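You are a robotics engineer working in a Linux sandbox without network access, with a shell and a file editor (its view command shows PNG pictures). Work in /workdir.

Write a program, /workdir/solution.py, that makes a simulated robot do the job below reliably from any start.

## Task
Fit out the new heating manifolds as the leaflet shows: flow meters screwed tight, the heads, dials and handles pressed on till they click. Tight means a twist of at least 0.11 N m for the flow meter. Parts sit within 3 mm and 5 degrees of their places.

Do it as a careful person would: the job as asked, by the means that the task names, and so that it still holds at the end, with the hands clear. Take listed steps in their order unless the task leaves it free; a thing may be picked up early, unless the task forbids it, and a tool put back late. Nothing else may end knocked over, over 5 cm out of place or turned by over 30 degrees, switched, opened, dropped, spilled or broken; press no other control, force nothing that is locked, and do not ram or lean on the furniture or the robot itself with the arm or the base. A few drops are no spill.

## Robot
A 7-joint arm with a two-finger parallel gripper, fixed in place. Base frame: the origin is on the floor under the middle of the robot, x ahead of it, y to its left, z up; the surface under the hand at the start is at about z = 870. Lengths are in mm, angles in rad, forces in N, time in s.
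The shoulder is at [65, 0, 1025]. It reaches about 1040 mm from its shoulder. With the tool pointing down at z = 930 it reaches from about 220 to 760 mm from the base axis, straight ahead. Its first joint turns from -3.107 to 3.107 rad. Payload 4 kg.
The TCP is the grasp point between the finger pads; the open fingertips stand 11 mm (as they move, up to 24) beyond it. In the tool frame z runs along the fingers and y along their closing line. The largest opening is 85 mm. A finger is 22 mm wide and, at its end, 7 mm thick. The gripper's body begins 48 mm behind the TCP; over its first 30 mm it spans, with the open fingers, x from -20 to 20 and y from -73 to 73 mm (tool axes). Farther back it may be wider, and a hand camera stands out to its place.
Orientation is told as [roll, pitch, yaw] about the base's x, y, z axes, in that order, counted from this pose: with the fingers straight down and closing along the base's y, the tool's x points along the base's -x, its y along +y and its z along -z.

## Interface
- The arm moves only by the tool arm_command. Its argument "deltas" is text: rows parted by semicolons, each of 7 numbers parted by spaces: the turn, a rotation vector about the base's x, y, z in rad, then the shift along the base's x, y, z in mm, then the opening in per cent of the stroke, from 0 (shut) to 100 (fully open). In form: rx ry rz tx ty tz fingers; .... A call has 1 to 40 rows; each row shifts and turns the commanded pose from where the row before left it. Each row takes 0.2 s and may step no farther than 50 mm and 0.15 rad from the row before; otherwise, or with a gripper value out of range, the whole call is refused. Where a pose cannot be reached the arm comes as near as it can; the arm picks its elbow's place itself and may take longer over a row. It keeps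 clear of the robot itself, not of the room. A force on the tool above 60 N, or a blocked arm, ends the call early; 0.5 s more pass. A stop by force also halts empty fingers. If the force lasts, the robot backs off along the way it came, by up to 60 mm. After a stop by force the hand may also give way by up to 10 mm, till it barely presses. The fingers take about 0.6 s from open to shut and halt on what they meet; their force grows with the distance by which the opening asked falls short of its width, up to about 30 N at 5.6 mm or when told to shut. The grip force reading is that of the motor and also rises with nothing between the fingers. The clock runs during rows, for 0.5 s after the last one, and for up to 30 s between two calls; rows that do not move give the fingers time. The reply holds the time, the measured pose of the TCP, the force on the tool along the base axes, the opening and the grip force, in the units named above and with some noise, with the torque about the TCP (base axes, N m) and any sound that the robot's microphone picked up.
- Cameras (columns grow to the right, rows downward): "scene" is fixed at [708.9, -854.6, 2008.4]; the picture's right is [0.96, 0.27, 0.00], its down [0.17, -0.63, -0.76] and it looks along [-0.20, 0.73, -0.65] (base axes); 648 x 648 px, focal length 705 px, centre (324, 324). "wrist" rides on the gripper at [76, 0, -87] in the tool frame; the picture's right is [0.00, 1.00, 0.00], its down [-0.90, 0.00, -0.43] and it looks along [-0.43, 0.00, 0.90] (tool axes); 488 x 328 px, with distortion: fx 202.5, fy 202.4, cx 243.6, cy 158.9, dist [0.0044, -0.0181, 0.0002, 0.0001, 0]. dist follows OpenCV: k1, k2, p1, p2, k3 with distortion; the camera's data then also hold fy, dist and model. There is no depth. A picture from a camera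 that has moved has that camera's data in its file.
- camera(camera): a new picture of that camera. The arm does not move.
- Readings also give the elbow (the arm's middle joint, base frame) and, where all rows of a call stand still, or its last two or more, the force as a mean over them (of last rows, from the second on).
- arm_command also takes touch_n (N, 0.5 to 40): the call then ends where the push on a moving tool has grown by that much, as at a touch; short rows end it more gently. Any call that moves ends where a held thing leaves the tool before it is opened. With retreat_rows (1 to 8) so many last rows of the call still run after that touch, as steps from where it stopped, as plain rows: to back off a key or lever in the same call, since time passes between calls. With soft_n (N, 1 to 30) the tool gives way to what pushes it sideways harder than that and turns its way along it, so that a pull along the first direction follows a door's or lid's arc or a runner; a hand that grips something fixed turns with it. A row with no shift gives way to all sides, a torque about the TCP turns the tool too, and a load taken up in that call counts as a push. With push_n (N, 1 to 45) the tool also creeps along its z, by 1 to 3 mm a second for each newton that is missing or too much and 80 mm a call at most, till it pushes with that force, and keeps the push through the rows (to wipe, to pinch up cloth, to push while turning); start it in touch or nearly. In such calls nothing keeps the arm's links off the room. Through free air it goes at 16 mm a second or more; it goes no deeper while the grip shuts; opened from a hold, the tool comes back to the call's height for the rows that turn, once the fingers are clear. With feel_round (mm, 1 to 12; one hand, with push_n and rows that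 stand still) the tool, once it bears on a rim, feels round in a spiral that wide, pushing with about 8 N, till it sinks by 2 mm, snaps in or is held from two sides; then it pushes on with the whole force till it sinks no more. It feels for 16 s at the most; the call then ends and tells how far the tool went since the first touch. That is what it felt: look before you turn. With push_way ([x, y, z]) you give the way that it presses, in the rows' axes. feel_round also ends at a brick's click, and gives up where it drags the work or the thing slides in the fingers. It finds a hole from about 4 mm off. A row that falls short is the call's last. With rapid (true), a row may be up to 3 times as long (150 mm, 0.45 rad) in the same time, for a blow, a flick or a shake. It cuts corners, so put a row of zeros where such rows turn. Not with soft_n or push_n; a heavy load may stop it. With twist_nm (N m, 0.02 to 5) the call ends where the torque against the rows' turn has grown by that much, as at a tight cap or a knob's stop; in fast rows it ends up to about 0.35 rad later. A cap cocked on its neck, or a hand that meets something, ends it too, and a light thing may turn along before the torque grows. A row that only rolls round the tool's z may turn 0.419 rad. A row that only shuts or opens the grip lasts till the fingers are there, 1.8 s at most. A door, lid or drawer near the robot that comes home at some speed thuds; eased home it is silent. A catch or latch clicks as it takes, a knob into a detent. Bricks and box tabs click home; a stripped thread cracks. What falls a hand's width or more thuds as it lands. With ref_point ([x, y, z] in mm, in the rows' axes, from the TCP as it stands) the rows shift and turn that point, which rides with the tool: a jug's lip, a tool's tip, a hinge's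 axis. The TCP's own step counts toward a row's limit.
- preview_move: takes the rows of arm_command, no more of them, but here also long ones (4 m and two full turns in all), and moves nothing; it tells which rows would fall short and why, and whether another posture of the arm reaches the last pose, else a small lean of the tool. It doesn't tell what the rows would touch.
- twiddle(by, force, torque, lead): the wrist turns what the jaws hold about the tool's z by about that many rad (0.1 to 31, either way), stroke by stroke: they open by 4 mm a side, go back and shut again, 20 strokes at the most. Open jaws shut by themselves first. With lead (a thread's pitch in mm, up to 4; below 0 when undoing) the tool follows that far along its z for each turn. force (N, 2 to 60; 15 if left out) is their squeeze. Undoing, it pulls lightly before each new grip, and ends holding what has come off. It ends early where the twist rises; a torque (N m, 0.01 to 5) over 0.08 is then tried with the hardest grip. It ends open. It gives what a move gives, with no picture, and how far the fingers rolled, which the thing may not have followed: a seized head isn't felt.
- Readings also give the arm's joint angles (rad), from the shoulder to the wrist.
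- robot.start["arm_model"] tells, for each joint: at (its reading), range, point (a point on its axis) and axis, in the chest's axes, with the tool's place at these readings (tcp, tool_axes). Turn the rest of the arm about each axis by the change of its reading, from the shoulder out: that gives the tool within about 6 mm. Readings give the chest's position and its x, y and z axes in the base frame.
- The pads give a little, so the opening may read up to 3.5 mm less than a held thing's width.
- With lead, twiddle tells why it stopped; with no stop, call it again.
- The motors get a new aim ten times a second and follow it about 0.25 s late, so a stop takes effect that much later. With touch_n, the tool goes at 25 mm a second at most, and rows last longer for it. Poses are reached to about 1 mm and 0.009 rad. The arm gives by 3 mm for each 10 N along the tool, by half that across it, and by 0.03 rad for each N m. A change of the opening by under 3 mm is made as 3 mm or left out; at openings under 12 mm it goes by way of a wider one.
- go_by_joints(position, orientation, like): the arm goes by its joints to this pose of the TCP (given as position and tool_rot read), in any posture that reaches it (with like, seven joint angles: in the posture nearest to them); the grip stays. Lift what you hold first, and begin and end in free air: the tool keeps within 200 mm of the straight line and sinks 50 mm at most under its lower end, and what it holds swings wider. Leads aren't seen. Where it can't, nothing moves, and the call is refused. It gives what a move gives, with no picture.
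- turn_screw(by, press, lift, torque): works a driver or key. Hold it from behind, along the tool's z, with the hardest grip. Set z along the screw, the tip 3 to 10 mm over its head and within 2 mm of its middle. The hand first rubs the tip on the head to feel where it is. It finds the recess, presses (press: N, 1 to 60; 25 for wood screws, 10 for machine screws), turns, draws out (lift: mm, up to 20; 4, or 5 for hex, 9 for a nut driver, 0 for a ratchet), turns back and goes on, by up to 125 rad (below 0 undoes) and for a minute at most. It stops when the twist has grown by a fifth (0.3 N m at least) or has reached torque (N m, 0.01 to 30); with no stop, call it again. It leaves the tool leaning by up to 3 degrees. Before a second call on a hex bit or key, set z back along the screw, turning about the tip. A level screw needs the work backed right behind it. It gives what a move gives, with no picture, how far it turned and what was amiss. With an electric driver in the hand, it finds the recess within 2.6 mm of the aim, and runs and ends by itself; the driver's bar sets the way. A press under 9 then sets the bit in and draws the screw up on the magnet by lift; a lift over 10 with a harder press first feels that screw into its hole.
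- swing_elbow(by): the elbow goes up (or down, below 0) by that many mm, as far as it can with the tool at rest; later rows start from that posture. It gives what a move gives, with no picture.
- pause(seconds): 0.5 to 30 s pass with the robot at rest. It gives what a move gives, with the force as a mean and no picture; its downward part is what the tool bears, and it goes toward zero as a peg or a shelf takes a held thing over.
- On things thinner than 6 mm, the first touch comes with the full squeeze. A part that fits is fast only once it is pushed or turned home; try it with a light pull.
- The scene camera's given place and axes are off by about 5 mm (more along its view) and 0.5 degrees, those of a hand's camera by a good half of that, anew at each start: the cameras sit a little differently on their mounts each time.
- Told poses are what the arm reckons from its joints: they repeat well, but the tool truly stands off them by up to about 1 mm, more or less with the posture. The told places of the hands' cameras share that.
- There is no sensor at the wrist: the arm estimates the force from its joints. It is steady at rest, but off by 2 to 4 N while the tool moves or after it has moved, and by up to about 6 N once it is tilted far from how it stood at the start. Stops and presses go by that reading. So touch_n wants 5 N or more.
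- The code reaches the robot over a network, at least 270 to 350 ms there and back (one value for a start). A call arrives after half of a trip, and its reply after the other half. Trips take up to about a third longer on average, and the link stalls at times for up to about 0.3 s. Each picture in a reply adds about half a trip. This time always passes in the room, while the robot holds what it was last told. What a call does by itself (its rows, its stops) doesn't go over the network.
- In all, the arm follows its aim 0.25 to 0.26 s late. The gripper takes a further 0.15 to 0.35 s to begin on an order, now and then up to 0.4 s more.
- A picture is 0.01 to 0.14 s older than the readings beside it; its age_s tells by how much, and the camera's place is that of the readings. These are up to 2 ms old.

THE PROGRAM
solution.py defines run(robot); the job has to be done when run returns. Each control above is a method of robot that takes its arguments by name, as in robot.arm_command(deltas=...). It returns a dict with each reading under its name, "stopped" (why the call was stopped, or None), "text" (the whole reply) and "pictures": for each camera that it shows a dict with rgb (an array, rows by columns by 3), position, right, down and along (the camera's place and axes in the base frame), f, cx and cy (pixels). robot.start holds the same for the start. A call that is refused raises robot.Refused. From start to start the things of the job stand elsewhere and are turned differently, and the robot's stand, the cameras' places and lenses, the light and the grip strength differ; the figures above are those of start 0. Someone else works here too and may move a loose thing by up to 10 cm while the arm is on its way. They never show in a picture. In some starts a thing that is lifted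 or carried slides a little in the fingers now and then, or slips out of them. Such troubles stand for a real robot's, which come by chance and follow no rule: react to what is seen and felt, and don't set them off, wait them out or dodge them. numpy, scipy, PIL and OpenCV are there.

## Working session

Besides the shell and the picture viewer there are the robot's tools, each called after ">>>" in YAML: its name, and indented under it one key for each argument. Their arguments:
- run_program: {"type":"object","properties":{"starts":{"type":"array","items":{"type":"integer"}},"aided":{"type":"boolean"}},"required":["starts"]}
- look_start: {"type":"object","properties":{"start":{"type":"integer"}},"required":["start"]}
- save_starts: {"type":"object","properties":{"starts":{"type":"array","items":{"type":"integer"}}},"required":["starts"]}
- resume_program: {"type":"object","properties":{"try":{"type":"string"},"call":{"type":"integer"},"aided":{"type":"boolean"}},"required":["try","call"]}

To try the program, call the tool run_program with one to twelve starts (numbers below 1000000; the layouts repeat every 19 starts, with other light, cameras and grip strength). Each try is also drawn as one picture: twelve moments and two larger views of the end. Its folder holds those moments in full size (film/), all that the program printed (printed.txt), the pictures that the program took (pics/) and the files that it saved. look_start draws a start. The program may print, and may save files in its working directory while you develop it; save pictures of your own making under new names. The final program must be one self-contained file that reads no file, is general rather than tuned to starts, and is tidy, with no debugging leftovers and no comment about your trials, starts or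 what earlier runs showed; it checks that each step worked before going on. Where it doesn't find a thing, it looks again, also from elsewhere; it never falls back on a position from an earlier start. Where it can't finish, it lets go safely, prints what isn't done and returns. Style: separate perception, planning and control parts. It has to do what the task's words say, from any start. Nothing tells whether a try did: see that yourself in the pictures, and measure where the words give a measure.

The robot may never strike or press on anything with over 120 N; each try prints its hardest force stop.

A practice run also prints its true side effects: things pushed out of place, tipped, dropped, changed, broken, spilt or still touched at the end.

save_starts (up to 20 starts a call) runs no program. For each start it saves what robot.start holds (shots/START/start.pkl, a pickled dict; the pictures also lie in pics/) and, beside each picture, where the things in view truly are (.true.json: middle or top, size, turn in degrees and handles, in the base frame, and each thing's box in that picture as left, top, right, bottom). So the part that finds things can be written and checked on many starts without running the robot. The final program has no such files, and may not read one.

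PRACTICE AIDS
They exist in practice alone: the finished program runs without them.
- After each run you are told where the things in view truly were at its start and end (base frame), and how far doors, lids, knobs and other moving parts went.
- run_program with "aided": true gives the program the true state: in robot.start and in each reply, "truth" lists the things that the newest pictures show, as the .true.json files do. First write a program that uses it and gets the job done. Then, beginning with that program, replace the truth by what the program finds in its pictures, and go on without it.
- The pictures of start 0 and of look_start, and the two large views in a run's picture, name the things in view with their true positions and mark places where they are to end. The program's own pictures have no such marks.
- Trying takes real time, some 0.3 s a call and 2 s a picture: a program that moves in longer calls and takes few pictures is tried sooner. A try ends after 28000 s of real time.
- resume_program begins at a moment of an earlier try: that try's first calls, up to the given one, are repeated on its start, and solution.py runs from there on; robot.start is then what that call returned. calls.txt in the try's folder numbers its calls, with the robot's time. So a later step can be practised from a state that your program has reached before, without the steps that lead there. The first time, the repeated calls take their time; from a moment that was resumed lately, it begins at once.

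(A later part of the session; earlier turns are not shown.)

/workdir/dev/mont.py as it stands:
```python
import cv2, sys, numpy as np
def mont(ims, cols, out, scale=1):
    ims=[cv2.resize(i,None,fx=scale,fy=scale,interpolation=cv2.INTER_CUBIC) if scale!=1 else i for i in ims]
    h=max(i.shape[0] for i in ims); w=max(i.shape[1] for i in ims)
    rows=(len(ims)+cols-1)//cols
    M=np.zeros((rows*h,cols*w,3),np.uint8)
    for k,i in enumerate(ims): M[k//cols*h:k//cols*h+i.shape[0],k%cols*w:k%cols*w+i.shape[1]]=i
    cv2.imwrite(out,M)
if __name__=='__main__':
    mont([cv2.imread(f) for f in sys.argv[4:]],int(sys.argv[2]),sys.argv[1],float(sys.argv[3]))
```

```bash
cd /workdir/dev; cat src/e_parts.py src/d_site.py
```

```text
# =============================================================================
# Perception: the parts
# =============================================================================

LOOKALIKES = {'red': ('red', 'any'), 'white': ('white', 'steel', 'any'),
              'blue': ('blue', 'any'), 'brass': ('brass', 'any')}


class Evidence:
    """What a picture says for or against each paint, apart from what known things explain."""

    def __init__(self, view, known):
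        self.view = view
        self.votes = (2 * np.moveaxis(view.paints, -1, 0) - 1).astype(np.float16)
        white = PAINTS.index('white')
        self.votes[white] = np.maximum(self.votes[white], LOOKS['shade'](*view.tints()) - 1)
        self.depth = np.where(view.open_sight > 0, np.float32(np.inf), np.float32(0))
        self.explain(known, 'any')

    def explain(self, solids, elsewhere=''):
        depth, number = self.view.render(solids)
        self.depth = np.minimum(self.depth, depth)
        colours = [solid.colour for solid in solids] + [elsewhere]
        for votes, paint in zip(self.votes, PAINTS):
            alike = np.uint8([colour in LOOKALIKES[paint] for colour in colours])[number]
            alike = cv2.dilate(alike, np.ones((3, 3), np.uint8)) > 0
            votes[alike] = np.minimum(votes[alike], 0)

    def cells(self, pixels):
        columns, rows = np.moveaxis(np.rint(pixels).astype(int), -1, 0)
        return np.clip(rows, 0, self.depth.shape[0] - 1), np.clip(columns, 0, self.depth.shape[1] - 1)

    def depth_at(self, pixels):
        return self.depth[self.cells(pixels)]

    def sample(self, points, paints):
        """The votes at these points, and whether the points are in sight."""
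        rows, columns = self.cells(self.view.project(points))
        in_sight = self.depth[rows, columns] > norm(points - self.view.eye) - 2
        return self.votes[paints, rows, columns].astype(float), in_sight

    def worth(self, point):
        """How much this picture counts for what lies round a point."""
        pixel = self.view.project(point)
        inside = np.all((pixel > -10) & (pixel < np.add(self.view.lens.size[::-1], 10)))
        return inside * min(self.view.scale(point), 1.2) ** 2 * unit(self.view.eye - point)[2]


def weigh(kind, poses, evidence):
    """For each pose: the area that the pictures bear out, the area in sight and the whole area.

    `evidence` holds pairs of a weight and a picture's evidence. What a part hides of
    itself is allowed for only where a single pose is weighed.
    """
    points, normals, paints = kind.patches
    places = apply(poses, points)
    sums = 0
    for weight, picture in evidence:
        toward = unit(apply(inverse(poses), picture.view.eye) - kind.pivot)
        areas = weight * np.maximum(toward @ normals.T, 0)
        if len(poses) == 1:
            areas *= ~hidden(kind.solids, apply(inverse(poses[0]), picture.view.eye), points)
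        votes, in_sight = picture.sample(places, paints)
        sums = sums + np.stack([areas * in_sight * votes, areas * in_sight, areas]).sum(-1)
    return sums


def best_pictures(evidence, point, count=4):
    """The pictures that show a place best, with weights that add up to one."""
    around = point + np.vstack([heading(circle(6)) * 14, Z * 8])
    worths = np.array([picture.worth(point) * picture.sample(around, 0)[1].mean()
                       for picture in evidence])
    order = [i for i in np.argsort(-worths)[:count] if worths[i] > max(0.05, 0.15 * worths.max())]
    return [(worths[i] / worths[order].sum(), evidence[i]) for i in order]


def buried(kind, poses, solids):
    """For each pose, the share of the part that would be inside these solids."""
    return np.mean(clearance(solids, apply(poses, kind.skin[::5]), 1.0) < -2.5, -1)


def guess_poses(kinds, seed, pictures, site):
    """The likeliest kinds and rough poses of a part near a seed."""
    random = np.random.default_rng(0)
    fixtures = [solid for solid in site.fixtures() if solid.distance(seed) < 50]

    def rank(kind, tilt, states):
        poses = site.rest(kind, seed + states * (1, 1, 0), states[:, 2], np.radians(tilt))
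        gain, seen, _ = weigh(kind, poses, pictures)
        gain -= 0.05 * seen * (tilt != kind.tilts[0]) + 800 * buried(kind, poses, fixtures)
        order = np.argsort(-gain)
        return gain[order[0]], kind, poses[order[0]], tilt, states[order]

    guesses = []
    for kind in kinds:
        size = max(solid.half[0] for solid in kind.solids)
        for tilt in kind.tilts:
            plain = kind.round and tilt % 180 == 0
            rings = ((0.3, 6), (0.6, 12), (0.9, 12)) if plain else ((0.55, 6),)
            offsets = np.vstack([np.zeros(3)] + [heading(circle(n)) * r * size for r, n in rings])
            guesses.append(rank(kind, tilt, np.vstack([offsets + Z * yaw
                                                       for yaw in circle(1 if plain else 12)])))
    for spread in (1.0, 0.8, 0.6, 0.4, 0.25):
        best = max(guess[0] for guess in guesses)
        guesses = [guess for guess in guesses if guess[0] >= best - spread * (0.6 * abs(best) + 100)]
        for i, (_, kind, _, tilt, states) in enumerate(guesses):
            elite = states[:int(6 * spread) + 1]
            noise = random.normal(size=(36, 3)) * spread * (4.5, 4.5, 0.2)
            guesses[i] = rank(kind, tilt, np.vstack([elite, elite[np.arange(36) % len(elite)] + noise]))
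    guesses = [guess[:3] for guess in guesses]
    guesses += [(weigh(kind, T[None], pictures)[0, 0], kind, T) for kind in kinds
                for T in site.stands(kind) if norm((T[:3, 3] - seed)[:2]) < 30]
    guesses.sort(key=lambda guess: -guess[0])
    return [(kind, T) for gain, kind, T in guesses[:3] if gain > max(0.55 * guesses[0][0], 10)]


def seeds(evidence, site):
    """Places on the bench with paint that nothing known explains, as (paints, point)."""
    cell = 4.0
    grid = bench_grid(site.bench, cell)
    grid[..., 2] = site.floor(grid) + 20
    total, count = 0, 0.05
    for picture in evidence:
        votes, in_sight = picture.sample(grid, np.arange(len(PAINTS))[:, None, None])
        weight = in_sight * picture.view.scale(grid) ** 2 * unit(picture.view.eye - grid)[..., 2] ** 4
        total, count = total + weight * np.maximum(votes, 0), count + weight
    shares = ndimage.gaussian_filter(total / count, (0, 6 / cell, 6 / cell))
    nearby = ndimage.maximum_filter(shares, (1, 9, 9)) > 0.12
    shares[PAINTS.index('brass')] *= 0.45
    share = shares.max(0)
    peaks = np.argwhere((share == ndimage.maximum_filter(share, 5)) & (share > 0.1))
    for row, column in sorted(peaks, key=lambda cell: -share[tuple(cell)]):
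        yield set(itertools.compress(PAINTS, nearby[:, row, column])), grid[row, column]


def trace_edges(kind, T, picture, reach):
    """Searches a picture for the edges of a part within `reach` pixels of where they should be.

    Returns points in the part's frame, the normals in the picture, where along them
    the edges are, how clear each is (0 to 1), and which way along them is outward.
    """
    view, solids = picture.view, moved(kind.solids, T)
    spacing = max(1.5, 2.0 / view.scale(T[:3, 3]))
    points, tangents, insets = map(np.vstack, zip(*[solid.edges(view.eye, spacing) for solid in solids]))
    pixels = view.project(points)
    normals = unit(view.project(points + 0.1 * tangents) - pixels)[:, ::-1] * (1, -1)
    distances = norm(points - view.eye)
    keep = cast(solids, view.eye, unit(points - view.eye))[0] > distances - 0.3
    for side in (-2, 2):
        keep &= picture.depth_at(pixels + side * normals) > distances - 4
    paints = np.array([PAINTS.index(s.colour) if s.colour in PAINTS else -1 for s in solids] + [-1])
    before, after = (paints[cast(solids, view.eye, view.rays(pixels + side * normals))[1]]
                     for side in (-0.5, 0.5))
    keep &= before != after
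    points, normals, before, after = (a[keep] for a in (points + insets, normals, before, after))
    pixels = view.project(points)

    steps = np.arange(-reach - 2, reach + 2.1, 0.5)
    lines = pixels[:, None] + steps[:, None] * normals[:, None]
    rgb, shares = view.read(view.smooth, lines), view.read(view.paints, lines)
    shares = np.concatenate([shares, np.zeros_like(shares[..., :1])], -1)
    each = np.arange(len(points))
    fall = shares[each, :, before] - shares[each, :, after]
    fall = (fall[:, :-6] + fall[:, 1:-5] - fall[:, 5:-1] - fall[:, 6:]) / 2
    change = norm(rgb[:, 4:-2] - rgb[:, 2:-4]) / (norm(rgb[:, 3:-3]) + 30)
    steps = steps[3:-3]
    response = change * np.clip(fall + 0.1, 0, 0.7) * np.exp(-0.7 * (steps / reach) ** 2)
    best = response[:, 1:-1].argmax(1) + 1
    found = steps[best] + 0.5 * peak(*(change[each, best + i] for i in (-1, 0, 1)))
    return (apply(inverse(T), points), normals, np.sum(pixels * normals, 1) + found,
            ramp(response[each, best], 0.005, 0.04), 1.0 * (after < 0) - (before < 0))


def fit_outline(kind, T, pictures, leeway, axes=np.eye(3), reaches=(4, 3, 2, 1.5)):
    """Fits a part's pose to its edges. Returns the pose and the share of edges that agree.

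    `leeway` is how far the pose may be off, along and about the given axes. A seventh
    unknown is by how many pixels blur and glare make the part look swollen.
    """
    stiffness = block_diag(axes, axes, 1).T / np.r_[leeway, 0.25][:, None]
    prior = stiffness.T @ stiffness
    probes = np.vstack([np.zeros(6), np.diag([0.1] * 3 + [0.003] * 3)])
    step, agreed = np.zeros(7), 0.0
    for reach in reaches:
        poses = nudged(T, step[:6] + probes, kind.pivot)
        traces = []
        for picture in pictures:
            points, normals, places, *rest = trace_edges(kind, poses[0], picture, reach)
            traces.append((places - np.sum(picture.view.project(apply(poses, points)) * normals, -1), *rest))
        misses, clearness, outward = map(np.hstack, zip(*traces))
        if len(clearness) < 12:
            return T, 0.0
        slopes = np.vstack([(misses[0] - misses[1:]) / np.diag(probes[1:])[:, None], outward]).T
        miss, change = misses[0] - step[6] * outward, np.zeros(7)
        for _ in range(5):
            left = miss - slopes @ change
            weighted = slopes.T * 0.5 * clearness / (1 + (left / (0.35 * reach)) ** 2)
            change = np.linalg.solve(weighted @ slopes + prior, weighted @ miss - prior @ step)
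        step += change
        agreed = np.mean(clearness * (np.abs(left) < 1))
    return nudged(T, step[:6], kind.pivot), agreed


def fit_resting(kind, T, evidence, site):
    """Refines the pose of a part that rests on something. Also tells how many edges agree."""
    pictures = [picture for _, picture in best_pictures(evidence, apply(T, kind.pivot))]
    if not pictures:
        return T, 0.0
    rise, lean = (2.5, 0.07) if len(pictures) > 1 else (1.0, 0.03)
    T, agreed = fit_outline(kind, T, pictures, (8, 8, rise, lean, lean, 0.3))
    middle = apply(T, kind.pivot)
    tilt = min(np.radians(kind.tilts), key=lambda tilt: abs(tilt - angle_between(T[:3, 2], Z)))
    level = np.cross(Z, T[:3, 2])
    yaw = np.arctan2(level[1], level[0]) if kind.round and norm(level) > 0.3 else yaw_of(T)
    props = [solid for solid in site.fixtures() if solid.distance(middle) < 45]
    propped = clearance(props, apply(T, kind.hull) + 4 * Z, 10.0).min() < 3.5
    for plain in [*site.stands(kind), site.rest(kind, middle, yaw, tilt)]:
        if norm(apply(plain, kind.pivot) - middle) < 7 and angle_between(plain[:3, 2], T[:3, 2]) < 0.22:
            plain, plainly = fit_outline(kind, plain, pictures, (8, 8, 0.15, 0.002, 0.002, 0.3),
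                                         reaches=(3, 2, 1.5))
            if plainly > (0.9 if propped else 0.8) * agreed:
                return plain, plainly
    return T, agreed


def appraise(part, evidence):
    """The area that the pictures bear out, its share of what is in sight, and the share in sight."""
    pictures = best_pictures(evidence, part.middle)
    if not pictures:
        return 0.0, 0.0, 0.0
    gain, seen, whole = weigh(part.kind, part.pose[None], pictures)[:, 0]
    return gain, gain / (seen + 0.05 * whole), seen / whole


def convincing(merit, share):
    """Whether edges and paint together show that a part is there."""
    return merit > 0.36 and share > min(0.05, 0.55 - merit)


def has_room(part, site, taken):
    """Whether a part can be where it seems to be, beside what is known and the solids just found."""
    others = site.part_solids() + taken
    if site.standing(part):
        return clearance(taken + [solid for other in site.loose for solid in other.solids], part.middle) > 1
    return (buried(part.kind, part.pose, site.fixtures()) < 0.08
            and buried(part.kind, part.pose, others) < 0.2 and clearance(others, part.middle) > 1)


def spot_parts(evidence, site, hints=()):
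    """Parts that show in the pictures and are not known yet. Hints are parts seen there before."""
    found = []
    perched = [Part(seat.kind, seat.perch) for seat in site.seats
               if seat.vacant and seat.kind in site.missing()]
    hints = [*hints, *[part for part in perched if appraise(part, evidence)[1] > -0.1]]
    for paints, seed in [*seeds(evidence, site), *[(set(hint.kind.signs), hint.middle) for hint in hints]]:
        pictures = best_pictures(evidence, seed)
        taken = [solid for part in found for solid in part.solids]
        kinds = [kind for kind in site.wanted() if paints & set(kind.signs)]
        if not pictures or not kinds or clearance(taken, seed) < 6:
            continue
        guesses = guess_poses(kinds, seed, pictures, site)
        guesses += [(hint.kind, hint.pose) for hint in hints
                    if hint.kind in kinds and clearance(hint.solids, seed) < 10]
        options = []
        for kind, T in guesses:
            part = Part(kind, *fit_resting(kind, T, evidence, site))
            gain, share, in_sight = appraise(part, evidence)
            if convincing(part.merit, share) and in_sight > 0.3 and has_room(part, site, taken):
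                options.append(((gain + 20) * part.merit ** 2, part))
        if options:
            found.append(max(options, key=lambda option: option[0])[1])
            for picture in evidence:
                picture.explain(found[-1].solids)
    return found


def review(views, site, subject=None):
    """Brings the loose parts of the site, and above all the subject, in line with new pictures."""
    loose = site.loose
    evidence = [Evidence(view, site.scenery(loose)) for view in views]
    doubted = []
    for part in loose:
        others = site.part_solids([part])
        clear = [picture for picture in evidence if picture.worth(part.middle) > 0.1
                 and hidden(others, picture.view.eye, apply(part.pose, part.kind.hull)).mean() < 0.3]
        if clear:
            _, share, in_sight = appraise(part, clear)
            close = part is subject or max(picture.worth(part.middle) for picture in clear) > 1
< truncated lines 291-341 >
... plain = merits[best] > max(merits[0] + 0.15, 0.45) and shares[best] > shares[0] + 0.05 and pixels > 3
    return seen if plain else T


def plugged(seat, view):
    """Whether an insert's even brass top shows on its seat, rather than the port's rim and bore."""
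    face = np.vstack([heading(circle(16)) * radius for radius in (4.5, 6.5, 8.5)]) + Z * 30.7
    pixels = view.project(apply(seat.pose, face))
    bright, dim = np.percentile(view.read(view.smooth, pixels)[:, 0] + 4, (85, 15))
    return bright < 1.75 * dim and view.read(view.paints, pixels)[:, PAINTS.index('brass')].mean() > 0.12


def seated(seat, views, site):
    """Whether a part is home on its seat, as far as the pictures tell."""
    kind, others = seat.kind, [other.part for other in (seat, seat.base) if other]
    evidence = [Evidence(view, site.scenery(others)) for view in views]
    pictures = [picture for _, picture in best_pictures(evidence, apply(seat.pose, kind.pivot) + Z * 12)]
    if not pictures or appraise(seat.part, evidence)[2] < 0.5:
        return True
    if kind is INSERT and not any(plugged(seat, picture.view) for picture in pictures):
        return False
    fits = [fit_outline(kind, T, pictures, (0.4, 0.4, 3, 0.01, 0.01, 0.03), reaches=(3, 2, 1.5))
            for T in (seat.pose, seat.perch)]
    T, merit = max(fits, key=lambda fit: fit[1])
    return merit > 0.4 and (T - seat.pose)[2, 3] < 4


# =============================================================================
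# Perception: the manifolds, the block and the bench
# =============================================================================

def manifold_landmarks():
    """Layers of (colour, height, spots): each spot is (x, y, weight) in the manifold frame."""
    brass = [(x, y, 1) for x, y, _ in FLOW_PORTS + RETURN_PORTS]
    brass += [(x, y - 25, -0.5) for x, y, _ in FLOW_PORTS + RETURN_PORTS]
    valves = [(x, y, 1) for x in (-BAR, BAR) for y in (35, 55, 75, 95, -278)]
    valves += [(x - 30, y, 0.7) for x, y, _ in FLOW_PORTS]
    valves += [(x, y, -0.7) for x in (-90, 0, 90) for y in (35, 65, 95)]
    valves += [(x, y, -0.7) for x in (-BAR, BAR) for y in (-30, 125, -305)]
    plate = [(x, y, 0.3) for x in (-75, 0, 75) for y in range(-290, 100, 25)]
    plate += [(x, y, -0.3) for x in (-110, 115) for y in range(-290, 100, 25)]
    plate += [(x, y, -0.3) for x in range(-75, 76, 25) for y in (-325, 125)]
    return [('brass', 70, brass), ('brass', 42, valves), ('dark', 12, plate)]


def search_layers(views, layers, middle, span, yaws, cell):
    """Slides a flat pattern over the bench. Returns (score, pose) for each yaw, best first."""
    margin = int(max(norm(np.array(spots)[:, :2]).max() for _, _, spots in layers) / cell) + 2
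    half = int(span / cell)
    offsets = np.arange(-half - margin, half + margin + 1) * cell
    grid = np.stack(np.meshgrid(offsets + middle[0], offsets + middle[1]), -1)
    maps = []
    for colour, height, _ in layers:
        points = np.dstack([grid, np.full(grid.shape[:2], BENCH_LEVEL + height)])
        maps.append(cv2.GaussianBlur(mosaic(views, colour, points)[0], (0, 0), 7 / cell))
    results = []
    for yaw in yaws:
        score, spin = 0, turn(Z, yaw)[:2, :2]
        for image, (_, _, spots) in zip(maps, layers):
            for x, y, weight in spots:
                column, row = np.round(spin @ (x, y) / cell).astype(int) + margin
                score = score + weight * image[row:row + 2 * half + 1, column:column + 2 * half + 1]
        row, column = np.unravel_index(score.argmax(), score.shape)
        place = grid[row + margin, column + margin]
        results.append((score[row, column], pose((*place, BENCH_LEVEL)) @ turn(Z, yaw)))
    return sorted(results, key=lambda result: -result[0])


def spot_manifold(views):
    """Rough poses of the manifolds anywhere within reach, the likeliest first."""
    found = search_layers(views, manifold_landmarks(), (100, 0), 900, circle(90), 6)
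    kept = []
    for score, T in found:
        if all(norm(T[:3, 3] - other[:3, 3]) > 60 or T[:3, 0] @ other[:3, 0] < 0.9
               for _, other in kept):
            kept.append((score, T))
    return kept[:4]


def block_landmarks():
    holes = [(x, y, 1) for (x, y, _), _ in HOLES]
    blanks = [(x, y, -0.3) for x in (-46, 0, 46) for y in (0, 30, 60, 95)]
    blanks += [(x, y, -0.3) for x in (-69, -23, 23, 69) for y in (30, 95)]
    face = [(x, y, 0.3) for x, y, _ in blanks]
    return [('hollow', 26, holes + blanks), ('wood', 26, face)]


# A ring is a centre, the picture layer that shows it, and bands of (from, to, weight) in radius.
PORT_BANDS = ((5.5, 8.3, -1.0), (9.3, 13.5, 1.6), (14.5, 17.0, -0.6))
POCKET_BANDS = ((1.0, 4.2, -1.0), (5.0, 8.7, 1.6), (9.5, 12.0, -0.6))
MANIFOLD_RINGS = ([(port, 'gleam', PORT_BANDS) for port in FLOW_PORTS + RETURN_PORTS]
                  + [(pocket, 'gleam', POCKET_BANDS) for pocket in POCKETS.values()])
BLOCK_RINGS = [(hole, 'light', ((bore / 2 - 2.5, bore / 2, -1.0), (bore / 2, bore / 2 + 2.5, 1.0)))
               for hole, bore in HOLES]


def find_ring(view, centre, layer, bands, reach):
    """Where a level ring shows within `reach` of a point: (point, strength), or None."""
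    cell, outer = 0.4, bands[-1][1]
    slope = angle_between(view.eye - centre, Z)
    rim = view.project(centre + heading(circle(12)) * outer)
    if slope > 0.9 or view.scale(centre) < 0.55 or view.read(view.open_sight, rim).min() < 1:
        return None
    size, margin = int(outer / cell) + 1, int(reach / cell) + 1
    steps = np.arange(-size - margin, size + margin + 1) * cell
    grid = np.dstack([*np.meshgrid(steps, steps), np.zeros((len(steps),) * 2)])
    patch = view.read(view.layer(layer), view.project(centre + grid))
    radius = norm(grid[margin:-margin, margin:-margin])
    kernel = 0
    for low, high, weight in bands:
        band = ramp(radius, low - cell, low + cell) * ramp(radius, high + cell, high - cell)
        kernel = kernel + weight * band / band.sum()
    match = cv2.matchTemplate(patch, kernel.astype(np.float32), cv2.TM_CCORR)
    row, column = np.unravel_index(match.argmax(), match.shape)
    if not (0 < row < 2 * margin and 0 < column < 2 * margin):
        return None
    offset = [column + peak(*match[row, column - 1:column + 2]) - margin,
              row + peak(*match[row - 1:row + 2, column]) - margin, 0]
    return centre + np.array(offset) * cell, match[row, column]


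def calibrate(views, places, ring_sets):
    """Fits the places of things with rings on them, and the seat of the hand's camera.

    Returns the places, the camera's correction and how many rings each thing agrees with.
    """
    def unpack(x):
        moves = [nudged(T, np.r_[step[:3], 0, 0, step[3] / 200])
                 for T, step in zip(places, x[6:].reshape(-1, 4))]
        return moves, pose(x[:3], rotation_by(x[3:6] / 200))

    def misses(x):
        moves, correction = unpack(x)
        return np.concatenate([
            (view.project(apply(moves[k], centres), view.told @ correction) - pixels) * trust
            for view, k, centres, pixels, trust in sightings])

    def residuals(x):
        return np.r_[misses(x).ravel(), x[:6] / 20, x[8::4] / 3]

    x = np.zeros(6 + 4 * len(places))
    for reach, spread in ((11, 2.0), (5, 0.7), (2.5, 0.4)):
        moves, correction = unpack(x)
        sightings = []
        for view, (k, rings) in itertools.product(views, enumerate(ring_sets)):
            view.correct(correction)
            found = [(ring[0], find_ring(view, apply(moves[k], ring[0]), *ring[1:], reach))
                     for ring in rings]
            found = [(centre, view.project(hit[0])) for centre, hit in found if hit and hit[1] > 0.3]
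            if found:
                trust = 1.0 if rings[0][1] == 'light' else 0.6
                sightings.append((view, k, *map(np.array, zip(*found)), trust))
        if not sightings:
            return places, np.eye(4), [0] * len(places)
        x = least_squares(residuals, x, loss='cauchy', f_scale=spread).x
    moves, correction = unpack(x)
    for view in views:
        view.correct(correction)
    owners = np.concatenate([[k] * len(centres) for _, k, centres, _, _ in sightings])
    return moves, correction, np.bincount(owners[norm(misses(x)) < 0.7], minlength=len(places))


def find_bench(views, manifold):
    """The bench's frame, from its front edge, which runs roughly along the manifolds."""
    edge = [(side * x, y, side) for x in (3, 8) for side in (-1, 1) for y in range(-600, 601, 20)]
    yaws = yaw_of(manifold) + np.linspace(-0.06, 0.06, 25)
    middle = apply(manifold, PLATE.pose[:3, 3])
    bench = search_layers(views, [('wood', 0, edge)], middle - 140 * manifold[:3, 0], 50, yaws, 2)[0][1]
    return bench @ pose(apply(inverse(bench), middle) * Y)


def find_knobs(views, bench):
    """Solids for the knobs, which are rosier than the bench, and for the stretches not seen."""
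    cell = 2.0
    x, y = np.meshgrid(BENCH_DEPTH + np.array([3, 6, 9]), np.arange(-800, 801, cell))
    rosy, count = mosaic(views, 'rosy', apply(bench, np.dstack([x, y, 0 * x + 29])))
    rosy = ndimage.gaussian_filter1d(rosy.mean(1), 3 / cell)
    taken = (rosy - ndimage.median_filter(rosy, int(120 / cell)) > 0.025) | (count.min(1) < 0.9)
    labels = ndimage.label(ndimage.maximum_filter1d(taken, int(10 / cell)))[0]
    return [solid for span, in ndimage.find_objects(labels) for solid in knobs(y[span, 0][[0, -1]])]


def bench_grid(bench, cell):
    """Points all over the stretch of the bench that the arm can reach."""
    x, y = np.meshgrid(np.arange(0, BENCH_DEPTH + 20, cell), np.arange(-740, 741, cell))
    return apply(bench, np.dstack([x, y, 0 * x]))


def find_clutter(views, site):
    """Posts that stand for foreign things. A dark patch too wide for a tool is taken for a mat."""
    cell = 4.0
    grid = bench_grid(site.bench, cell)
    dark = np.uint8(mosaic(views, 'dark', grid)[0] > 0.42)
    for operation, size in ((cv2.MORPH_CLOSE, 13), (cv2.MORPH_OPEN, 9)):
        dark = cv2.morphologyEx(dark, operation, cv2.getStructuringElement(cv2.MORPH_ELLIPSE, (size, size)))
    labels, count = ndimage.label(dark)
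    posts = []
    for patch in (grid[labels == label] for label in range(1, count + 1)):
        middle = patch.mean(0)
        if 2200 < len(patch) * cell ** 2 < 12000 and clearance(site.fixtures(), middle, 200.0) > 150:
            width = 2 * norm(patch - middle).max()
            posts.append(post(width, BENCH_LEVEL, BENCH_LEVEL + 75, 'any', middle[:2]))
    return posts


def find_bare(views, site):
    """Spots on the bench with nothing but wood, or loose parts, round them."""
    cell = 10.0
    grid = bench_grid(site.bench, cell)
    bare = (mosaic(views, 'wood', grid)[0] > 0.5) | (clearance(site.part_solids(), grid) < 30)
    bare = ndimage.uniform_filter(bare.astype(float), 11, mode='constant') > 0.85
    return grid[::2, 7::2][bare[::2, 7::2]]


class Site:
    """Where everything on the bench is, as far as it is known."""

    def __init__(self):
        self.manifold = self.bench = self.block = None
        self.knobs, self.clutter = knobs((-2000, 2000)), []
        self.parts, self.seats = [], []
        self.bare = np.zeros((0, 3))

    def place(self, manifold):
        """Notes where the manifolds are; until it is measured, the bench is guessed from that."""
        self.manifold, self.seats = manifold, seats_on(manifold)
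        self.bench = manifold @ pose(PLATE.pose[:3, 3] * Y - 130 * X)

    @property
    def loose(self):
        return [part for part in self.parts if not part.fitted]

    def wanted(self):
        """The kinds of which some are still to be fitted."""
        return [kind for kind, count in STOCK.items()
                if sum(part.fitted and part.kind is kind for part in self.parts) < count]

    def missing(self):
        """The kinds of which some are not accounted for."""
        return [kind for kind, count in STOCK.items()
                if sum(part.kind is kind for part in self.parts) < count]

    def fill(self, seat, part):
        seat.part, part.pose, part.fitted = part, seat.pose, True

    def vacate(self, seat):
        seat.part.fitted = False
        seat.part = None

    def furniture(self):
        return moved([BENCH_TOP, DRAWERS] + self.knobs + knobs((-2000, 2000), [(260, 900)]), self.bench)

    def fixtures(self):
        block = [] if self.block is None else [BLOCK.moved(self.block)]
        return moved(MANIFOLD, self.manifold) + block + self.clutter

    def part_solids(self, without=()):
        return [solid for part in self.parts if part not in without for solid in part.solids]

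    def obstacles(self, without=()):
        return self.furniture() + self.fixtures() + self.part_solids(without)

    def scenery(self, without=()):
        """What a camera sees; the rows of knobs are mostly gaps, so they hide nothing."""
        return moved([BENCH_TOP, DRAWERS], self.bench) + self.fixtures() + self.part_solids(without)

    def skyline(self):
        """Few and plain solids that cover everything."""
        top = max([80.0] + [apply(part.pose, part.kind.hull)[:, 2].max() - BENCH_LEVEL
                            for part in self.parts if part.fitted])
        return (moved([BENCH_TOP, box((BENCH_DEPTH, 900), (-2000, 2000), (0, 900)),
                       box((-20, 900), (-2000, 2000), (0, 80))], self.bench)
                + [box((-66, 66), (-262, 96), (0, top)).moved(self.manifold)])

    def floor(self, points):
        """The height of the bench, the plate or the block under each point."""
        level = np.full(points.shape[:-1], BENCH_LEVEL)
        for slab in (PLATE.moved(self.manifold), BLOCK.moved(self.block)):
            local = np.abs(slab.local(points))
            over = (local[..., 0] < slab.half[0]) & (local[..., 1] < slab.half[1])
            level = np.where(over, slab.pose[2, 3] + slab.half[2], level)
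        return level

    def rest(self, kind, spots, yaws, tilt):
        """Poses in which a part rests at this tilt with its middle over these spots."""
        leaning = turn(X, tilt) @ pose(-kind.pivot)
        height = self.floor(spots) - apply(leaning, kind.hull)[:, 2].min()
        return pose(spots * (1, 1, 0) + Z * height[..., None]) @ turn(Z, yaws) @ leaning

    def holes(self, kind):
        """Poses in which a part stands in a hole of the block, each with the play it has there."""
        return [(self.block @ pose(hole - Z * kind.shoulder), bore - kind.shank)
                for hole, bore in HOLES if bore > kind.shank]

    def stands(self, kind):
        """Poses in which a part stands in a hole, or loosely on a seat."""
        perches = [seat.perch for seat in self.seats if seat.kind is kind and seat.vacant]
        return [stand for stand, _ in self.holes(kind)] + perches

    def standing(self, part):
        return part.tilt < 0.25 and any(norm((part.pose - T)[:3, 3]) < 7 for T in self.stands(part.kind))
```

```bash
cd /workdir/dev; cat src/c_view.py; cat L.py data.py x10.py; ls ../runs | tail -20
```

```text
# =============================================================================
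# Perception: pictures
# =============================================================================

def ramp(value, low, high):
    return np.clip((value - low) / (high - low), 0, 1)


def peak(before, at, after):
    """Where, from the middle one, the parabola through three values has its top."""
    return np.clip(0.5 * (after - before) / np.maximum(2 * at - before - after, 1e-9), -0.5, 0.5)


@dataclass(frozen=True)
class Lens:
    """Takes points in a camera's own frame to pixels, and pixels to rays."""
    focal: tuple
    centre: tuple
    distortion: tuple
    size: tuple

    def bend(self, flat):
        k1, k2, p1, p2, k3 = self.distortion
        x, y = flat[..., 0], flat[..., 1]
        r = np.minimum(x * x + y * y, 2.5)
        gain = 1 + r * (k1 + r * (k2 + r * k3))
        return np.stack([x * gain + 2 * p1 * x * y + p2 * (r + 2 * x * x),
                         y * gain + p1 * (r + 2 * y * y) + 2 * p2 * x * y], -1)

    def project(self, points):
        flat = points[..., :2] / np.maximum(points[..., 2:], 1.0)
        return self.bend(np.clip(flat, -4, 4)) * self.focal + self.centre

    def rays(self, pixels):
        seen = (np.asarray(pixels, float) - self.centre) / self.focal
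        flat = seen.copy()
        for _ in range(5):
            flat += seen - self.bend(flat)
        return unit(np.concatenate([flat, np.ones_like(flat[..., :1])], -1))


@lru_cache(maxsize=2)
def all_rays(lens):
    return lens.rays(np.dstack(np.meshgrid(*map(np.arange, lens.size[::-1]))))


# How much a pixel looks like a material (0 to 1), from its redness, yellowness and
# brightness against the wood. The last one serves to find holes.
LOOKS = {
    'red': lambda red, yellow, light: ramp(red - 0.5 * yellow, 0.3, 0.65),
    'blue': lambda red, yellow, light: ramp(-red - yellow, 0.58, 0.88),
    'white': lambda red, yellow, light: (
        ramp(-yellow - 0.5 * red, 0.08, 0.2) * ramp(-red - yellow, 0.75, 0.55) * ramp(red, 0.2, 0.05)
        * (ramp(light, -1.6, -1.1) + ramp(light, -0.9, -0.5)) / 2),
    'brass': lambda red, yellow, light: ramp(yellow, 0.18, 0.42) * ramp(red - 0.5 * yellow, 0.45, 0.2),
    'dark': lambda red, yellow, light: ramp(light, -0.5, -1.0) * ramp(yellow, 0.0, -0.15),
    'shade': lambda red, yellow, light: (
        ramp(light, -0.5, -0.9) * ramp(yellow, 0.0, -0.12) * ramp(red, 0.25, 0.1)
        * (0.6 + 0.4 * ramp(light, -1.9, -1.5))),
    'wood': lambda red, yellow, light: ramp(np.abs(yellow), 0.2, 0.1) * ramp(np.abs(red), 0.18, 0.1),
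    'rosy': lambda red, yellow, light: np.clip(red - 0.3 * yellow, -0.01, 0.15) * (red < 0.35),
    'hollow': lambda red, yellow, light: ramp(
        cv2.medianBlur(np.uint8(light * 50 + 180), 31) / np.float32(50) - 3.6 - light, 0.3, 0.9),
    'light': lambda red, yellow, light: np.maximum(light, -1.2)}


class View:
    """A picture with its camera. The tool's pose and the opening are given for the hand's camera."""

    def __init__(self, picture, tool=None, opening=None, correction=np.eye(4)):
        self.rgb = np.asarray(picture['rgb'])
        axes = np.array([picture['right'], picture['down'], picture['along']], float).T
        self.told = pose(picture['position'], Rotation.from_matrix(axes).as_matrix())
        self.lens = Lens((picture['f'], picture.get('fy', picture['f'])), (picture['cx'], picture['cy']),
                         tuple(picture.get('dist', np.zeros(5))), self.rgb.shape[:2])
        self.tool, self.opening = tool, opening
        self.layers = {}
        self.correct(correction)

    def correct(self, correction):
        """Allows for the way in which the camera really sits on its mount."""
        self.pose = self.told @ correction
        self.eye = self.pose[:3, 3]

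    def project(self, points, camera=None):
        camera = self.pose if camera is None else camera
        return self.lens.project((points - camera[:3, 3]) @ camera[:3, :3])

    def rays(self, pixels):
        return self.lens.rays(pixels) @ self.pose[:3, :3].T

    def scale(self, points):
        """Pixels per mm at these points."""
        return self.lens.focal[0] / np.maximum((points - self.eye) @ self.pose[:3, 2], 1.0)

    @staticmethod
    def read(image, pixels):
        """Interpolated values of an image; zero outside of it."""
        flat = pixels.reshape(-1, 2).astype(np.float32)
        padded = np.pad(flat, ((0, -len(flat) % 512 if len(flat) else 512), (0, 0)))
        values = cv2.remap(image, padded.reshape(-1, 512, 2), None, cv2.INTER_LINEAR)
        values = values.reshape((-1,) + image.shape[2:])[:len(flat)]
        return values.reshape(pixels.shape[:-1] + image.shape[2:])

    def render(self, solids):
        """For each pixel, the distance to and the number of the solid seen (-1 for none)."""
        size = self.lens.size
        depth, number = np.full(size, np.inf, np.float32), np.full(size, -1)
        for i, solid in enumerate(moved(solids, inverse(self.pose))):
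            points = solid.outline()
            ahead = points[:, 2] > 5
            if ahead.any():
                pixels = self.lens.project(points) if ahead.all() else np.array([(0, 0), size[::-1]])
                left, top = np.maximum(pixels.min(0) - 2, 0).astype(int)
                right, bottom = np.maximum(pixels.max(0) + 3, 0).astype(int)
                window = np.s_[top:bottom, left:right]
                entry = solid.entry(np.zeros(3), all_rays(self.lens)[window])
                number[window][entry < depth[window]] = i
                depth[window] = np.minimum(depth[window], entry)
        return depth, number

    @cached_property
    def hand(self):
        """The solids of the hand that can get into the picture."""
        if self.tool is None:
            return []
        pads, linkage = finger_solids(self.opening)
        return moved(pads + linkage + HAND_BODY[:2], self.tool)

    @cached_property
    def open_sight(self):
        """One where the hand leaves the view free."""
        sight = np.ones(self.lens.size, np.uint8)
        for solid in self.hand:
            hull = cv2.convexHull(np.round(self.project(solid.outline())).astype(np.int32))
            cv2.fillConvexPoly(sight, hull, 0)
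        return cv2.erode(sight, np.ones((5, 5)), borderValue=0)

    @cached_property
    def smooth(self):
        return cv2.GaussianBlur(self.rgb.astype(np.float32), (0, 0), 0.6)

    def tints(self):
        """Redness, yellowness and brightness as log ratios, counted from those of the wood."""
        red, green, blue = np.log(self.smooth + 4).transpose(2, 0, 1)
        tints = np.stack([red - green, green - blue, red])
        wood = (np.abs(tints[0] - 0.28) < 0.2) & (np.abs(tints[1] - 0.38) < 0.22) & (red > 4)
        usual = np.median(tints[:, wood], 1) if wood.mean() > 0.03 else np.array([0.2, 0.3, 4.9])
        return tints - usual.astype(np.float32)[:, None, None]

    def layer(self, name):
        if name not in self.layers:
            if name == 'gleam':
                layer = np.log(np.clip(self.smooth[..., 0] - self.smooth[..., 2], 15, 110))
            else:
                layer = LOOKS[name](*self.tints())
            self.layers[name] = layer.astype(np.float32)
        return self.layers[name]

    @cached_property
    def paints(self):
        tints = self.tints()
        shares = {paint: LOOKS[paint](*tints) for paint in PAINTS}
        shares['white'] = np.maximum(shares['white'], ramp(self.smooth.min(-1), 200, 225))
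        return np.dstack(list(shares.values())).astype(np.float32)


def mosaic(views, name, points):
    """The mean of a layer at points in space, and in how many pictures each point is."""
    total, count = 0, 0.0
    for view in views:
        pixels = view.project(points)
        sight = view.read(view.open_sight, pixels)
        total, count = total + sight * view.read(view.layer(name), pixels), count + sight
    return (total / (count + 0.3)).astype(np.float32), count
from data import *
import os,time
K={k.name:k for k in STOCK}
def run_dir(tag):
    tag=str(tag)
    if '_' in tag:
        a,b=tag.split('_'); return f'/workdir/runs/{int(a):03d}_start{b}'
    return sorted(glob.glob(f'/workdir/runs/*_start{tag}'))[-1]
def stream(tag):
    f=open(run_dir(tag)+'/log.pkl','rb'); out=[]
    while True:
        try: out.append(pickle.load(f))
        except Exception: return out
def site_of(d):
    s=Site(); s.manifold,s.bench,s.block,s.bare=d['M'],d['bench'],d['block'],d['bare']
    s.clutter=[Solid(p,h,True,'any') for p,h in d['clutter']]
    if 'knobs' in d: s.knobs=[Solid(p,h,False,'any') for p,h in d['knobs']]
    s.parts=[Part(K[n],T,m,f) for n,T,m,f in d['parts']]; s.seats=seats_on(s.manifold)
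    for seat,i in zip(s.seats,d.get('seats',[])): seat.part=None if i is None else s.parts[i]
    return s
class Log:
    def __init__(s,tag):
        s.items=stream(tag); s.start=s.items[0][2]; s.pics={}; s.calls={}; s.sites=[]; s.inhand=[]; n=0; last=s.start; s.correction=np.eye(4)
        for name,kw,r in s.items[1:]:
            if name=='site': s.sites.append((n,kw,r)); s.correction=r['correction']; continue
            if name=='inhand': s.inhand.append((n,kw,r)); continue
            n+=1; s.calls[n]=(name,kw,r)
            if isinstance(r,str): continue
            if 'grip_width' in r: last=r
            if name=='camera' and kw['camera']=='wrist': s.pics[n]=(r['pictures']['wrist'],tool_of(last),min(85,max(0,last['grip_width'])))
    def view(s,n): return View(*s.pics[n],s.correction)
    def site(s,n): return site_of([r for m,kw,r in s.sites if m<=n][-1])
    def show(s,a,b):
        M=inverse(s.sites[0][2]['M'])
        for n in range(a,b+1):
            name,kw,r=s.calls[n]
            k={x:y for x,y in kw.items() if x not in('deltas','like','position','orientation','push_way')}
            if isinstance(r,str) or name=='camera': print(n,name,r if isinstance(r,str) else ''); continue
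            T=M@tool_of(r); extra={x:y for x,y in r.items() if y and x not in ('time','position','tool_rot','ft_force','torque','grip_width','finger_force','joint angles','elbow','chest position','chest axes','text','pictures','mean force','truth')}
            print(n,name[:6],k,T[:3,3].round(1),'z',T[:3,2].round(2),'F',r['ft_force'],'w',r['grip_width'],str(extra)[:150])
import pickle,glob,json,sys,numpy as np
sys.path.insert(0,'/workdir/dev')
from sol import *
from mont import mont
def log(s):
    d={0:'009'}.get(s,'010' if s<10 else '011')
    return pickle.load(open(f'/workdir/runs/{d}_start{s}/log.pkl','rb'))
def tool_of(r): return pose(r['position'],Rotation.from_euler('xyz',r['tool_rot']).as_matrix()@FINGERS_DOWN)
def views_of(L):
    out=[];op=85
    for name,kw,r in L:
        if isinstance(r,str): continue
        if 'grip_width' in r: op=min(85,max(0,r['grip_width'])); tool=tool_of(r)
        if name=='camera' and kw['camera']=='wrist': out.append(View(r['pictures']['wrist'],tool,op))
    return out
def survey(s):
    L=log(s); return View(L[0][2]['pictures']['scene']),views_of(L),L[0][2]
def truth(s):
    out={}
    for f in glob.glob(f'/workdir/shots/{s}/pics/*.true.json'):
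        j=json.load(open(f))
        for t in (j if isinstance(j,list) else j['things']): out[str(t.get('name'))+str(t.get('centre'))]=t
    return list(out.values())
def overlay(v,solids,at,h=40,s=5,extra=()):
    c=v.project(at); A=np.array([[s,0,s*(h-c[0])],[0,s,s*(h-c[1])]])
    im=cv2.warpAffine(np.ascontiguousarray(v.rgb[...,::-1]),A,(2*h*s,2*h*s),flags=cv2.INTER_CUBIC)
    im=np.uint8(np.clip(im*(150/max(np.percentile(im,90),60))*1.2,0,255))
    for ss,col in ((solids,(0,255,0)),(extra,(255,0,255))):
        if not ss: continue
        P,_,I=map(np.vstack,zip(*[x.edges(v.eye,1.5) for x in ss])); P=(P+I)[cast(ss,v.eye,unit(P-v.eye))[0]>norm(P-v.eye)-.3]
        for u in (v.project(P)-c+h)*s: cv2.circle(im,(int(round(u[0])),int(round(u[1]))),0,col,2)
    return im
from L import *
L=Log(sys.argv[1]); ims=[]
for n in eval(sys.argv[2]):
    m=max(k for k in L.pics if k<=n); v=L.view(m)
    nn,kw,r=[s for s in L.sites if s[1]['tag']=='pick' and s[0]<=n][-1]; site=site_of(r); p=site.parts[kw['part']]
    print(m,(inverse(site.manifold)@p.pose).round(2)[:3,2:].T)
    ims.append(overlay(v,p.solids,p.middle,80,3,[s for s in site.fixtures() if s.distance(p.middle)<40] if len(sys.argv)>3 else ()))
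n=3
while len(ims)%n: ims.append(ims[0]*0)
cv2.imwrite('/workdir/dev/a.png',np.vstack([np.hstack(ims[i:i+n]) for i in range(0,len(ims),n)]))
017_start14
017_start17
017_start5
018_start10
019_start0
019_start10
019_start12
019_start17
019_start3
019_start6
019_start7
019_start8
020_start19
020_start27
020_start28
020_start32
020_start34
020_start35
020_start36
020_start37
```

```bash
cd /workdir/dev; sed -n 275,345p src/e_parts.py; cat tr.sh; grep -n "" ../runs/020_start19/trace.txt | sed -n 1,400p | cut -c1-170 | grep -n "TROUBLE\|ROUND\|SEARCH\|NONE\|SHOVE\|END" | head -60
```

```text
                picture.explain(found[-1].solids)
    return found


def review(views, site, subject=None):
    """Brings the loose parts of the site, and above all the subject, in line with new pictures."""
    loose = site.loose
    evidence = [Evidence(view, site.scenery(loose)) for view in views]
    doubted = []
    for part in loose:
        others = site.part_solids([part])
        clear = [picture for picture in evidence if picture.worth(part.middle) > 0.1
                 and hidden(others, picture.view.eye, apply(part.pose, part.kind.hull)).mean() < 0.3]
        if clear:
            _, share, in_sight = appraise(part, clear)
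            close = part is subject or max(picture.worth(part.middle) for picture in clear) > 1
            if in_sight > 0.6 and (close or share < -0.2):
                doubted.append(part)
    site.parts = [part for part in site.parts if part not in doubted]
    for picture in evidence:
        picture.explain([solid for part in site.loose for solid in part.solids])
    found = spot_parts(evidence, site, doubted)
    for old in sorted(doubted, key=lambda old: old is not subject):
        alike = [part for part in found if part.kind is old.kind and norm(part.middle - old.middle) < 110]
        if alike:
            new = min(alike, key=lambda part: norm(part.middle - old.middle))
            found.remove(new)
            old.pose, old.merit = new.pose, new.merit
            site.parts.append(old)
    site.parts += found


def track(part, views, site):
    """A part's pose refined in new pictures: None if it is not there, unchanged if it is hidden."""
    kind, evidence = part.kind, [Evidence(view, site.scenery([part])) for view in views]
    if appraise(part, evidence[-1:])[2] < 0.3:
        return part.pose
    for chosen in (evidence[-1:], evidence):
        seen = Part(kind, *fit_resting(kind, part.pose, chosen, site))
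        if not convincing(seen.merit + 0.06, appraise(seen, chosen)[1]) or norm(seen.middle - part.middle) > 6:
            return None
    swing = np.cross(part.pose[:3, 2], seen.pose[:3, 2]) if kind.round else turn_between(part.pose, seen.pose)
    return nudged(part.pose, np.r_[seen.middle - part.middle, swing], kind.pivot)


def fit_in_hand(kind, T, view, site):
    """The pose of a held part. The given one stands unless the part has plainly slid or turned.

    One picture tells little of depth, so the part is taken to slide downward only.
    """
    picture, across = Evidence(view, site.scenery()), view.tool[:3, 1]
    down = unit(across * across[2] - Z)
    axes, pads = frame(down, np.cross(across, down)), apply(view.tool, Z * (fingertip(view.opening) - 8))
    steps = np.array([np.r_[down * slide, across * angle] for slide in np.arange(-2, 15, 2.0)
                      for angle in np.linspace(-0.75, 0.75, 21)])
    poses = nudged(T, steps, apply(inverse(T), pads))
    gains, _, wholes = weigh(kind, poses, [(1.0, picture)])
    guess = poses[np.argmax(gains / wholes.mean() - norm(steps * (1, 1, 1, 20, 20, 20)) / 150)]
    fits = [fit_outline(kind, T, [picture], (1.2, 0.8, 1.2, 0.01, 0.03, 0.01), axes, (3, 2, 1.5))]
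    fits += [fit_outline(kind, start, [picture], (0.7, 0.8, 4, 0.02, 0.1, 0.02), axes, (5, 3, 2, 1.5))
             for start in (T, guess)]
    gains, areas, _ = np.hstack([weigh(kind, fit[None], [(1.0, picture)]) for fit, _ in fits])
    merits, shares = np.array([merit for _, merit in fits]), gains / (areas[0] + 1)
    best = 1 + np.argmax((merits + shares)[1:])
    seen = fits[best][0]
    pixels = norm(view.project(apply(seen, kind.hull)) - view.project(apply(T, kind.hull))).mean()
    plain = merits[best] > max(merits[0] + 0.15, 0.45) and shares[best] > shares[0] + 0.05 and pixels > 3
    return seen if plain else T


def plugged(seat, view):
#!/bin/bash
# usage: tr.sh dir [width]
cut -c1-${2:-150} $1/trace.txt | grep -B1 "TROUBLE\|MOVED\|FELT\|ROUND\|SEARCH\|PUT\|REPLAN\|False\|NONE\|SHOVE\|THUMB\|CRASH\|END" | grep -v "^--"
8:8:87 218s   TROUBLE in advance Slip the part slipped out of the fingers at [93, -19, 142] ['carry', 'approach']
9:9:91 227s   ROUND flow meter  meter[134,166,14] t98 m0.92; meter[143,47,14] t98 m0.89; meter[-62,-520,14] t98 m0.87; meter[172,-46,14] t98 m0.95
22:22:162 389s plan insert[44,-81,80] t0 m0.66 TRUE[0.6,-2.9,-1.1] t0 NONE 0.6s
23:23:162 389s   TROUBLE in advance Trouble the valve insert is hard to get at; others go first at [-14, -81, 144] []
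24:24:168 401s   TROUBLE in advance Trouble the valve insert is not where it was at [130, 164, 134] []
25:25:173 410s plan insert[44,-81,80] t0 m0.66 TRUE[0.6,-2.9,-1.1] t0 NONE 0.6s
26:26:173 410s   SHOVE None 6.0s
27:27:173 410s   TROUBLE in advance Trouble no grip on the valve insert at [14, -91, 160] []
28:28:177 424s plan insert[44,-81,80] t0 m0.66 TRUE[0.6,-2.9,-1.1] t0 NONE 0.6s
29:29:177 424s   SHOVE None 5.7s
30:30:177 424s   TROUBLE in advance Trouble no grip on the valve insert at [33, -102, 163] []
31:31:181 437s plan insert[44,-81,80] t0 m0.66 TRUE[0.6,-2.9,-1.1] t0 NONE 0.6s
32:32:181 437s   SHOVE None 5.7s
33:33:181 437s   TROUBLE in advance Trouble no grip on the valve insert at [-9, -103, 145] []
53:53:289 672s   TROUBLE in advance Slip the part slipped out of the fingers at [14, -360, 190] ['carry', 'approach']
54:54:297 688s   ROUND valve head  head[207,-153,19] t90 m0.79; head[150,-448,19] t90 m0.82; head[-112,-338,19] t90 m0.66
56:56:303 717s   TROUBLE in advance Trouble the valve head is not where it was at [146, -442, 79] ['take', 'reach_for']
86:86:456 1042s   TROUBLE in advance Trouble the valve head is not where it was at [-84, -336, 68] ['take', 'reach_for']
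87:87:461 1052s   ROUND valve head  head[-111,-338,19] t90 m0.88
89:89:468 1065s   TROUBLE in advance Trouble the valve head is not where it was at [-84, -336, 69] ['take', 'reach_for']
90:90:473 1075s   ROUND valve head  head[-112,-338,19] t90 m0.87
92:92:480 1088s   TROUBLE in advance Trouble the valve head is not where it was at [-83, -336, 68] ['take', 'reach_for']
93:93:485 1099s   ROUND valve head  head[-112,-338,19] t90 m0.88
95:95:492 1111s   TROUBLE in advance Trouble the valve head is not where it was at [-84, -337, 69] ['take', 'reach_for']
96:96:497 1122s   ROUND valve head  head[-111,-338,19] t90 m0.89
98:98:504 1133s   TROUBLE in advance Trouble the valve head is not where it was at [-85, -336, 68] ['take', 'reach_for']
99:99:509 1144s   ROUND valve head  head[-112,-338,19] t90 m0.88
101:101:516 1157s   TROUBLE in advance Trouble the valve head is not where it was at [-84, -336, 69] ['take', 'reach_for']
102:102:521 1168s   ROUND valve head  head[-112,-338,19] t90 m0.88
104:104:528 1181s   TROUBLE in advance Trouble the valve head is not where it was at [-84, -336, 68] ['take', 'reach_for']
105:105:533 1191s   ROUND valve head  head[-111,-338,19] t90 m0.88
107:107:540 1204s   TROUBLE in advance Trouble the valve head is not where it was at [-85, -336, 68] ['take', 'reach_for']
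108:108:545 1214s   ROUND valve head  head[-112,-338,19] t90 m0.89
110:110:552 1228s   TROUBLE in advance Trouble the valve head is not where it was at [-84, -336, 69] ['take', 'reach_for']
111:111:557 1238s   ROUND valve head  head[-112,-338,19] t90 m0.88
113:113:564 1251s   TROUBLE in advance Trouble the valve head is not where it was at [-84, -337, 69] ['take', 'reach_for']
114:114:569 1262s   ROUND valve head  head[-112,-338,19] t90 m0.88
116:116:576 1275s   TROUBLE in advance Trouble the valve head is not where it was at [-85, -337, 70] ['take', 'reach_for']
117:117:581 1286s   ROUND valve head  head[-112,-338,19] t90 m0.89
119:119:588 1298s   TROUBLE in advance Trouble the valve head is not where it was at [-85, -336, 69] ['take', 'reach_for']
120:120:593 1309s   ROUND valve head  head[-112,-338,19] t90 m0.87
122:122:600 1322s   TROUBLE in advance Trouble the valve head is not where it was at [-85, -337, 70] ['take', 'reach_for']
123:123:605 1333s   ROUND valve head  head[-112,-338,19] t90 m0.88
125:125:612 1347s   TROUBLE in advance Trouble the valve head is not where it was at [-84, -337, 69] ['take', 'reach_for']
126:126:617 1358s   ROUND valve head  head[-112,-338,19] t90 m0.88
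128:128:624 1371s   TROUBLE in advance Trouble the valve head is not where it was at [-84, -337, 69] ['take', 'reach_for']
129:129:629 1382s   ROUND valve head  head[-112,-338,19] t90 m0.88
131:131:636 1395s   TROUBLE in advance Trouble the valve head is not where it was at [-84, -336, 69] ['take', 'reach_for']
132:132:641 1406s   ROUND valve head  head[-112,-338,19] t90 m0.89
134:134:648 1418s   TROUBLE in advance Trouble the valve head is not where it was at [-84, -337, 70] ['take', 'reach_for']
135:135:653 1429s   ROUND valve head  head[-112,-338,19] t90 m0.88
137:137:660 1442s   TROUBLE in advance Trouble the valve head is not where it was at [-84, -336, 68] ['take', 'reach_for']
138:138:665 1452s   ROUND valve head  head[-112,-338,19] t90 m0.89
141:141:684 1490s   TROUBLE in advance Trouble no way through the air at [-61, 162, 275] ['carry', 'approach']
267:267:1222 3038s END cpu 194 []
```

```bash
cd /workdir/dev; export OMP_NUM_THREADS=1; python x10.py 20_19 "[453,455,457,467,469,480]"
```

```text
451 [[ 1.0000e+00  8.0000e-02  0.0000e+00]
 [-1.3648e+02 -3.4017e+02  1.9470e+01]]
451 [[ 1.0000e+00  8.0000e-02  0.0000e+00]
 [-1.3648e+02 -3.4017e+02  1.9470e+01]]
456 [[ 1.0000e+00  8.0000e-02  0.0000e+00]
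 [-1.3648e+02 -3.4017e+02  1.9470e+01]]
463 [[ 1.0000e+00  7.0000e-02 -0.0000e+00]
 [-1.3652e+02 -3.4041e+02  1.9480e+01]]
468 [[ 1.0000e+00  7.0000e-02 -0.0000e+00]
 [-1.3652e+02 -3.4041e+02  1.9480e+01]]
480 [[ 1.0000e+00  7.0000e-02 -0.0000e+00]
 [-1.3644e+02 -3.4024e+02  1.9470e+01]]
```

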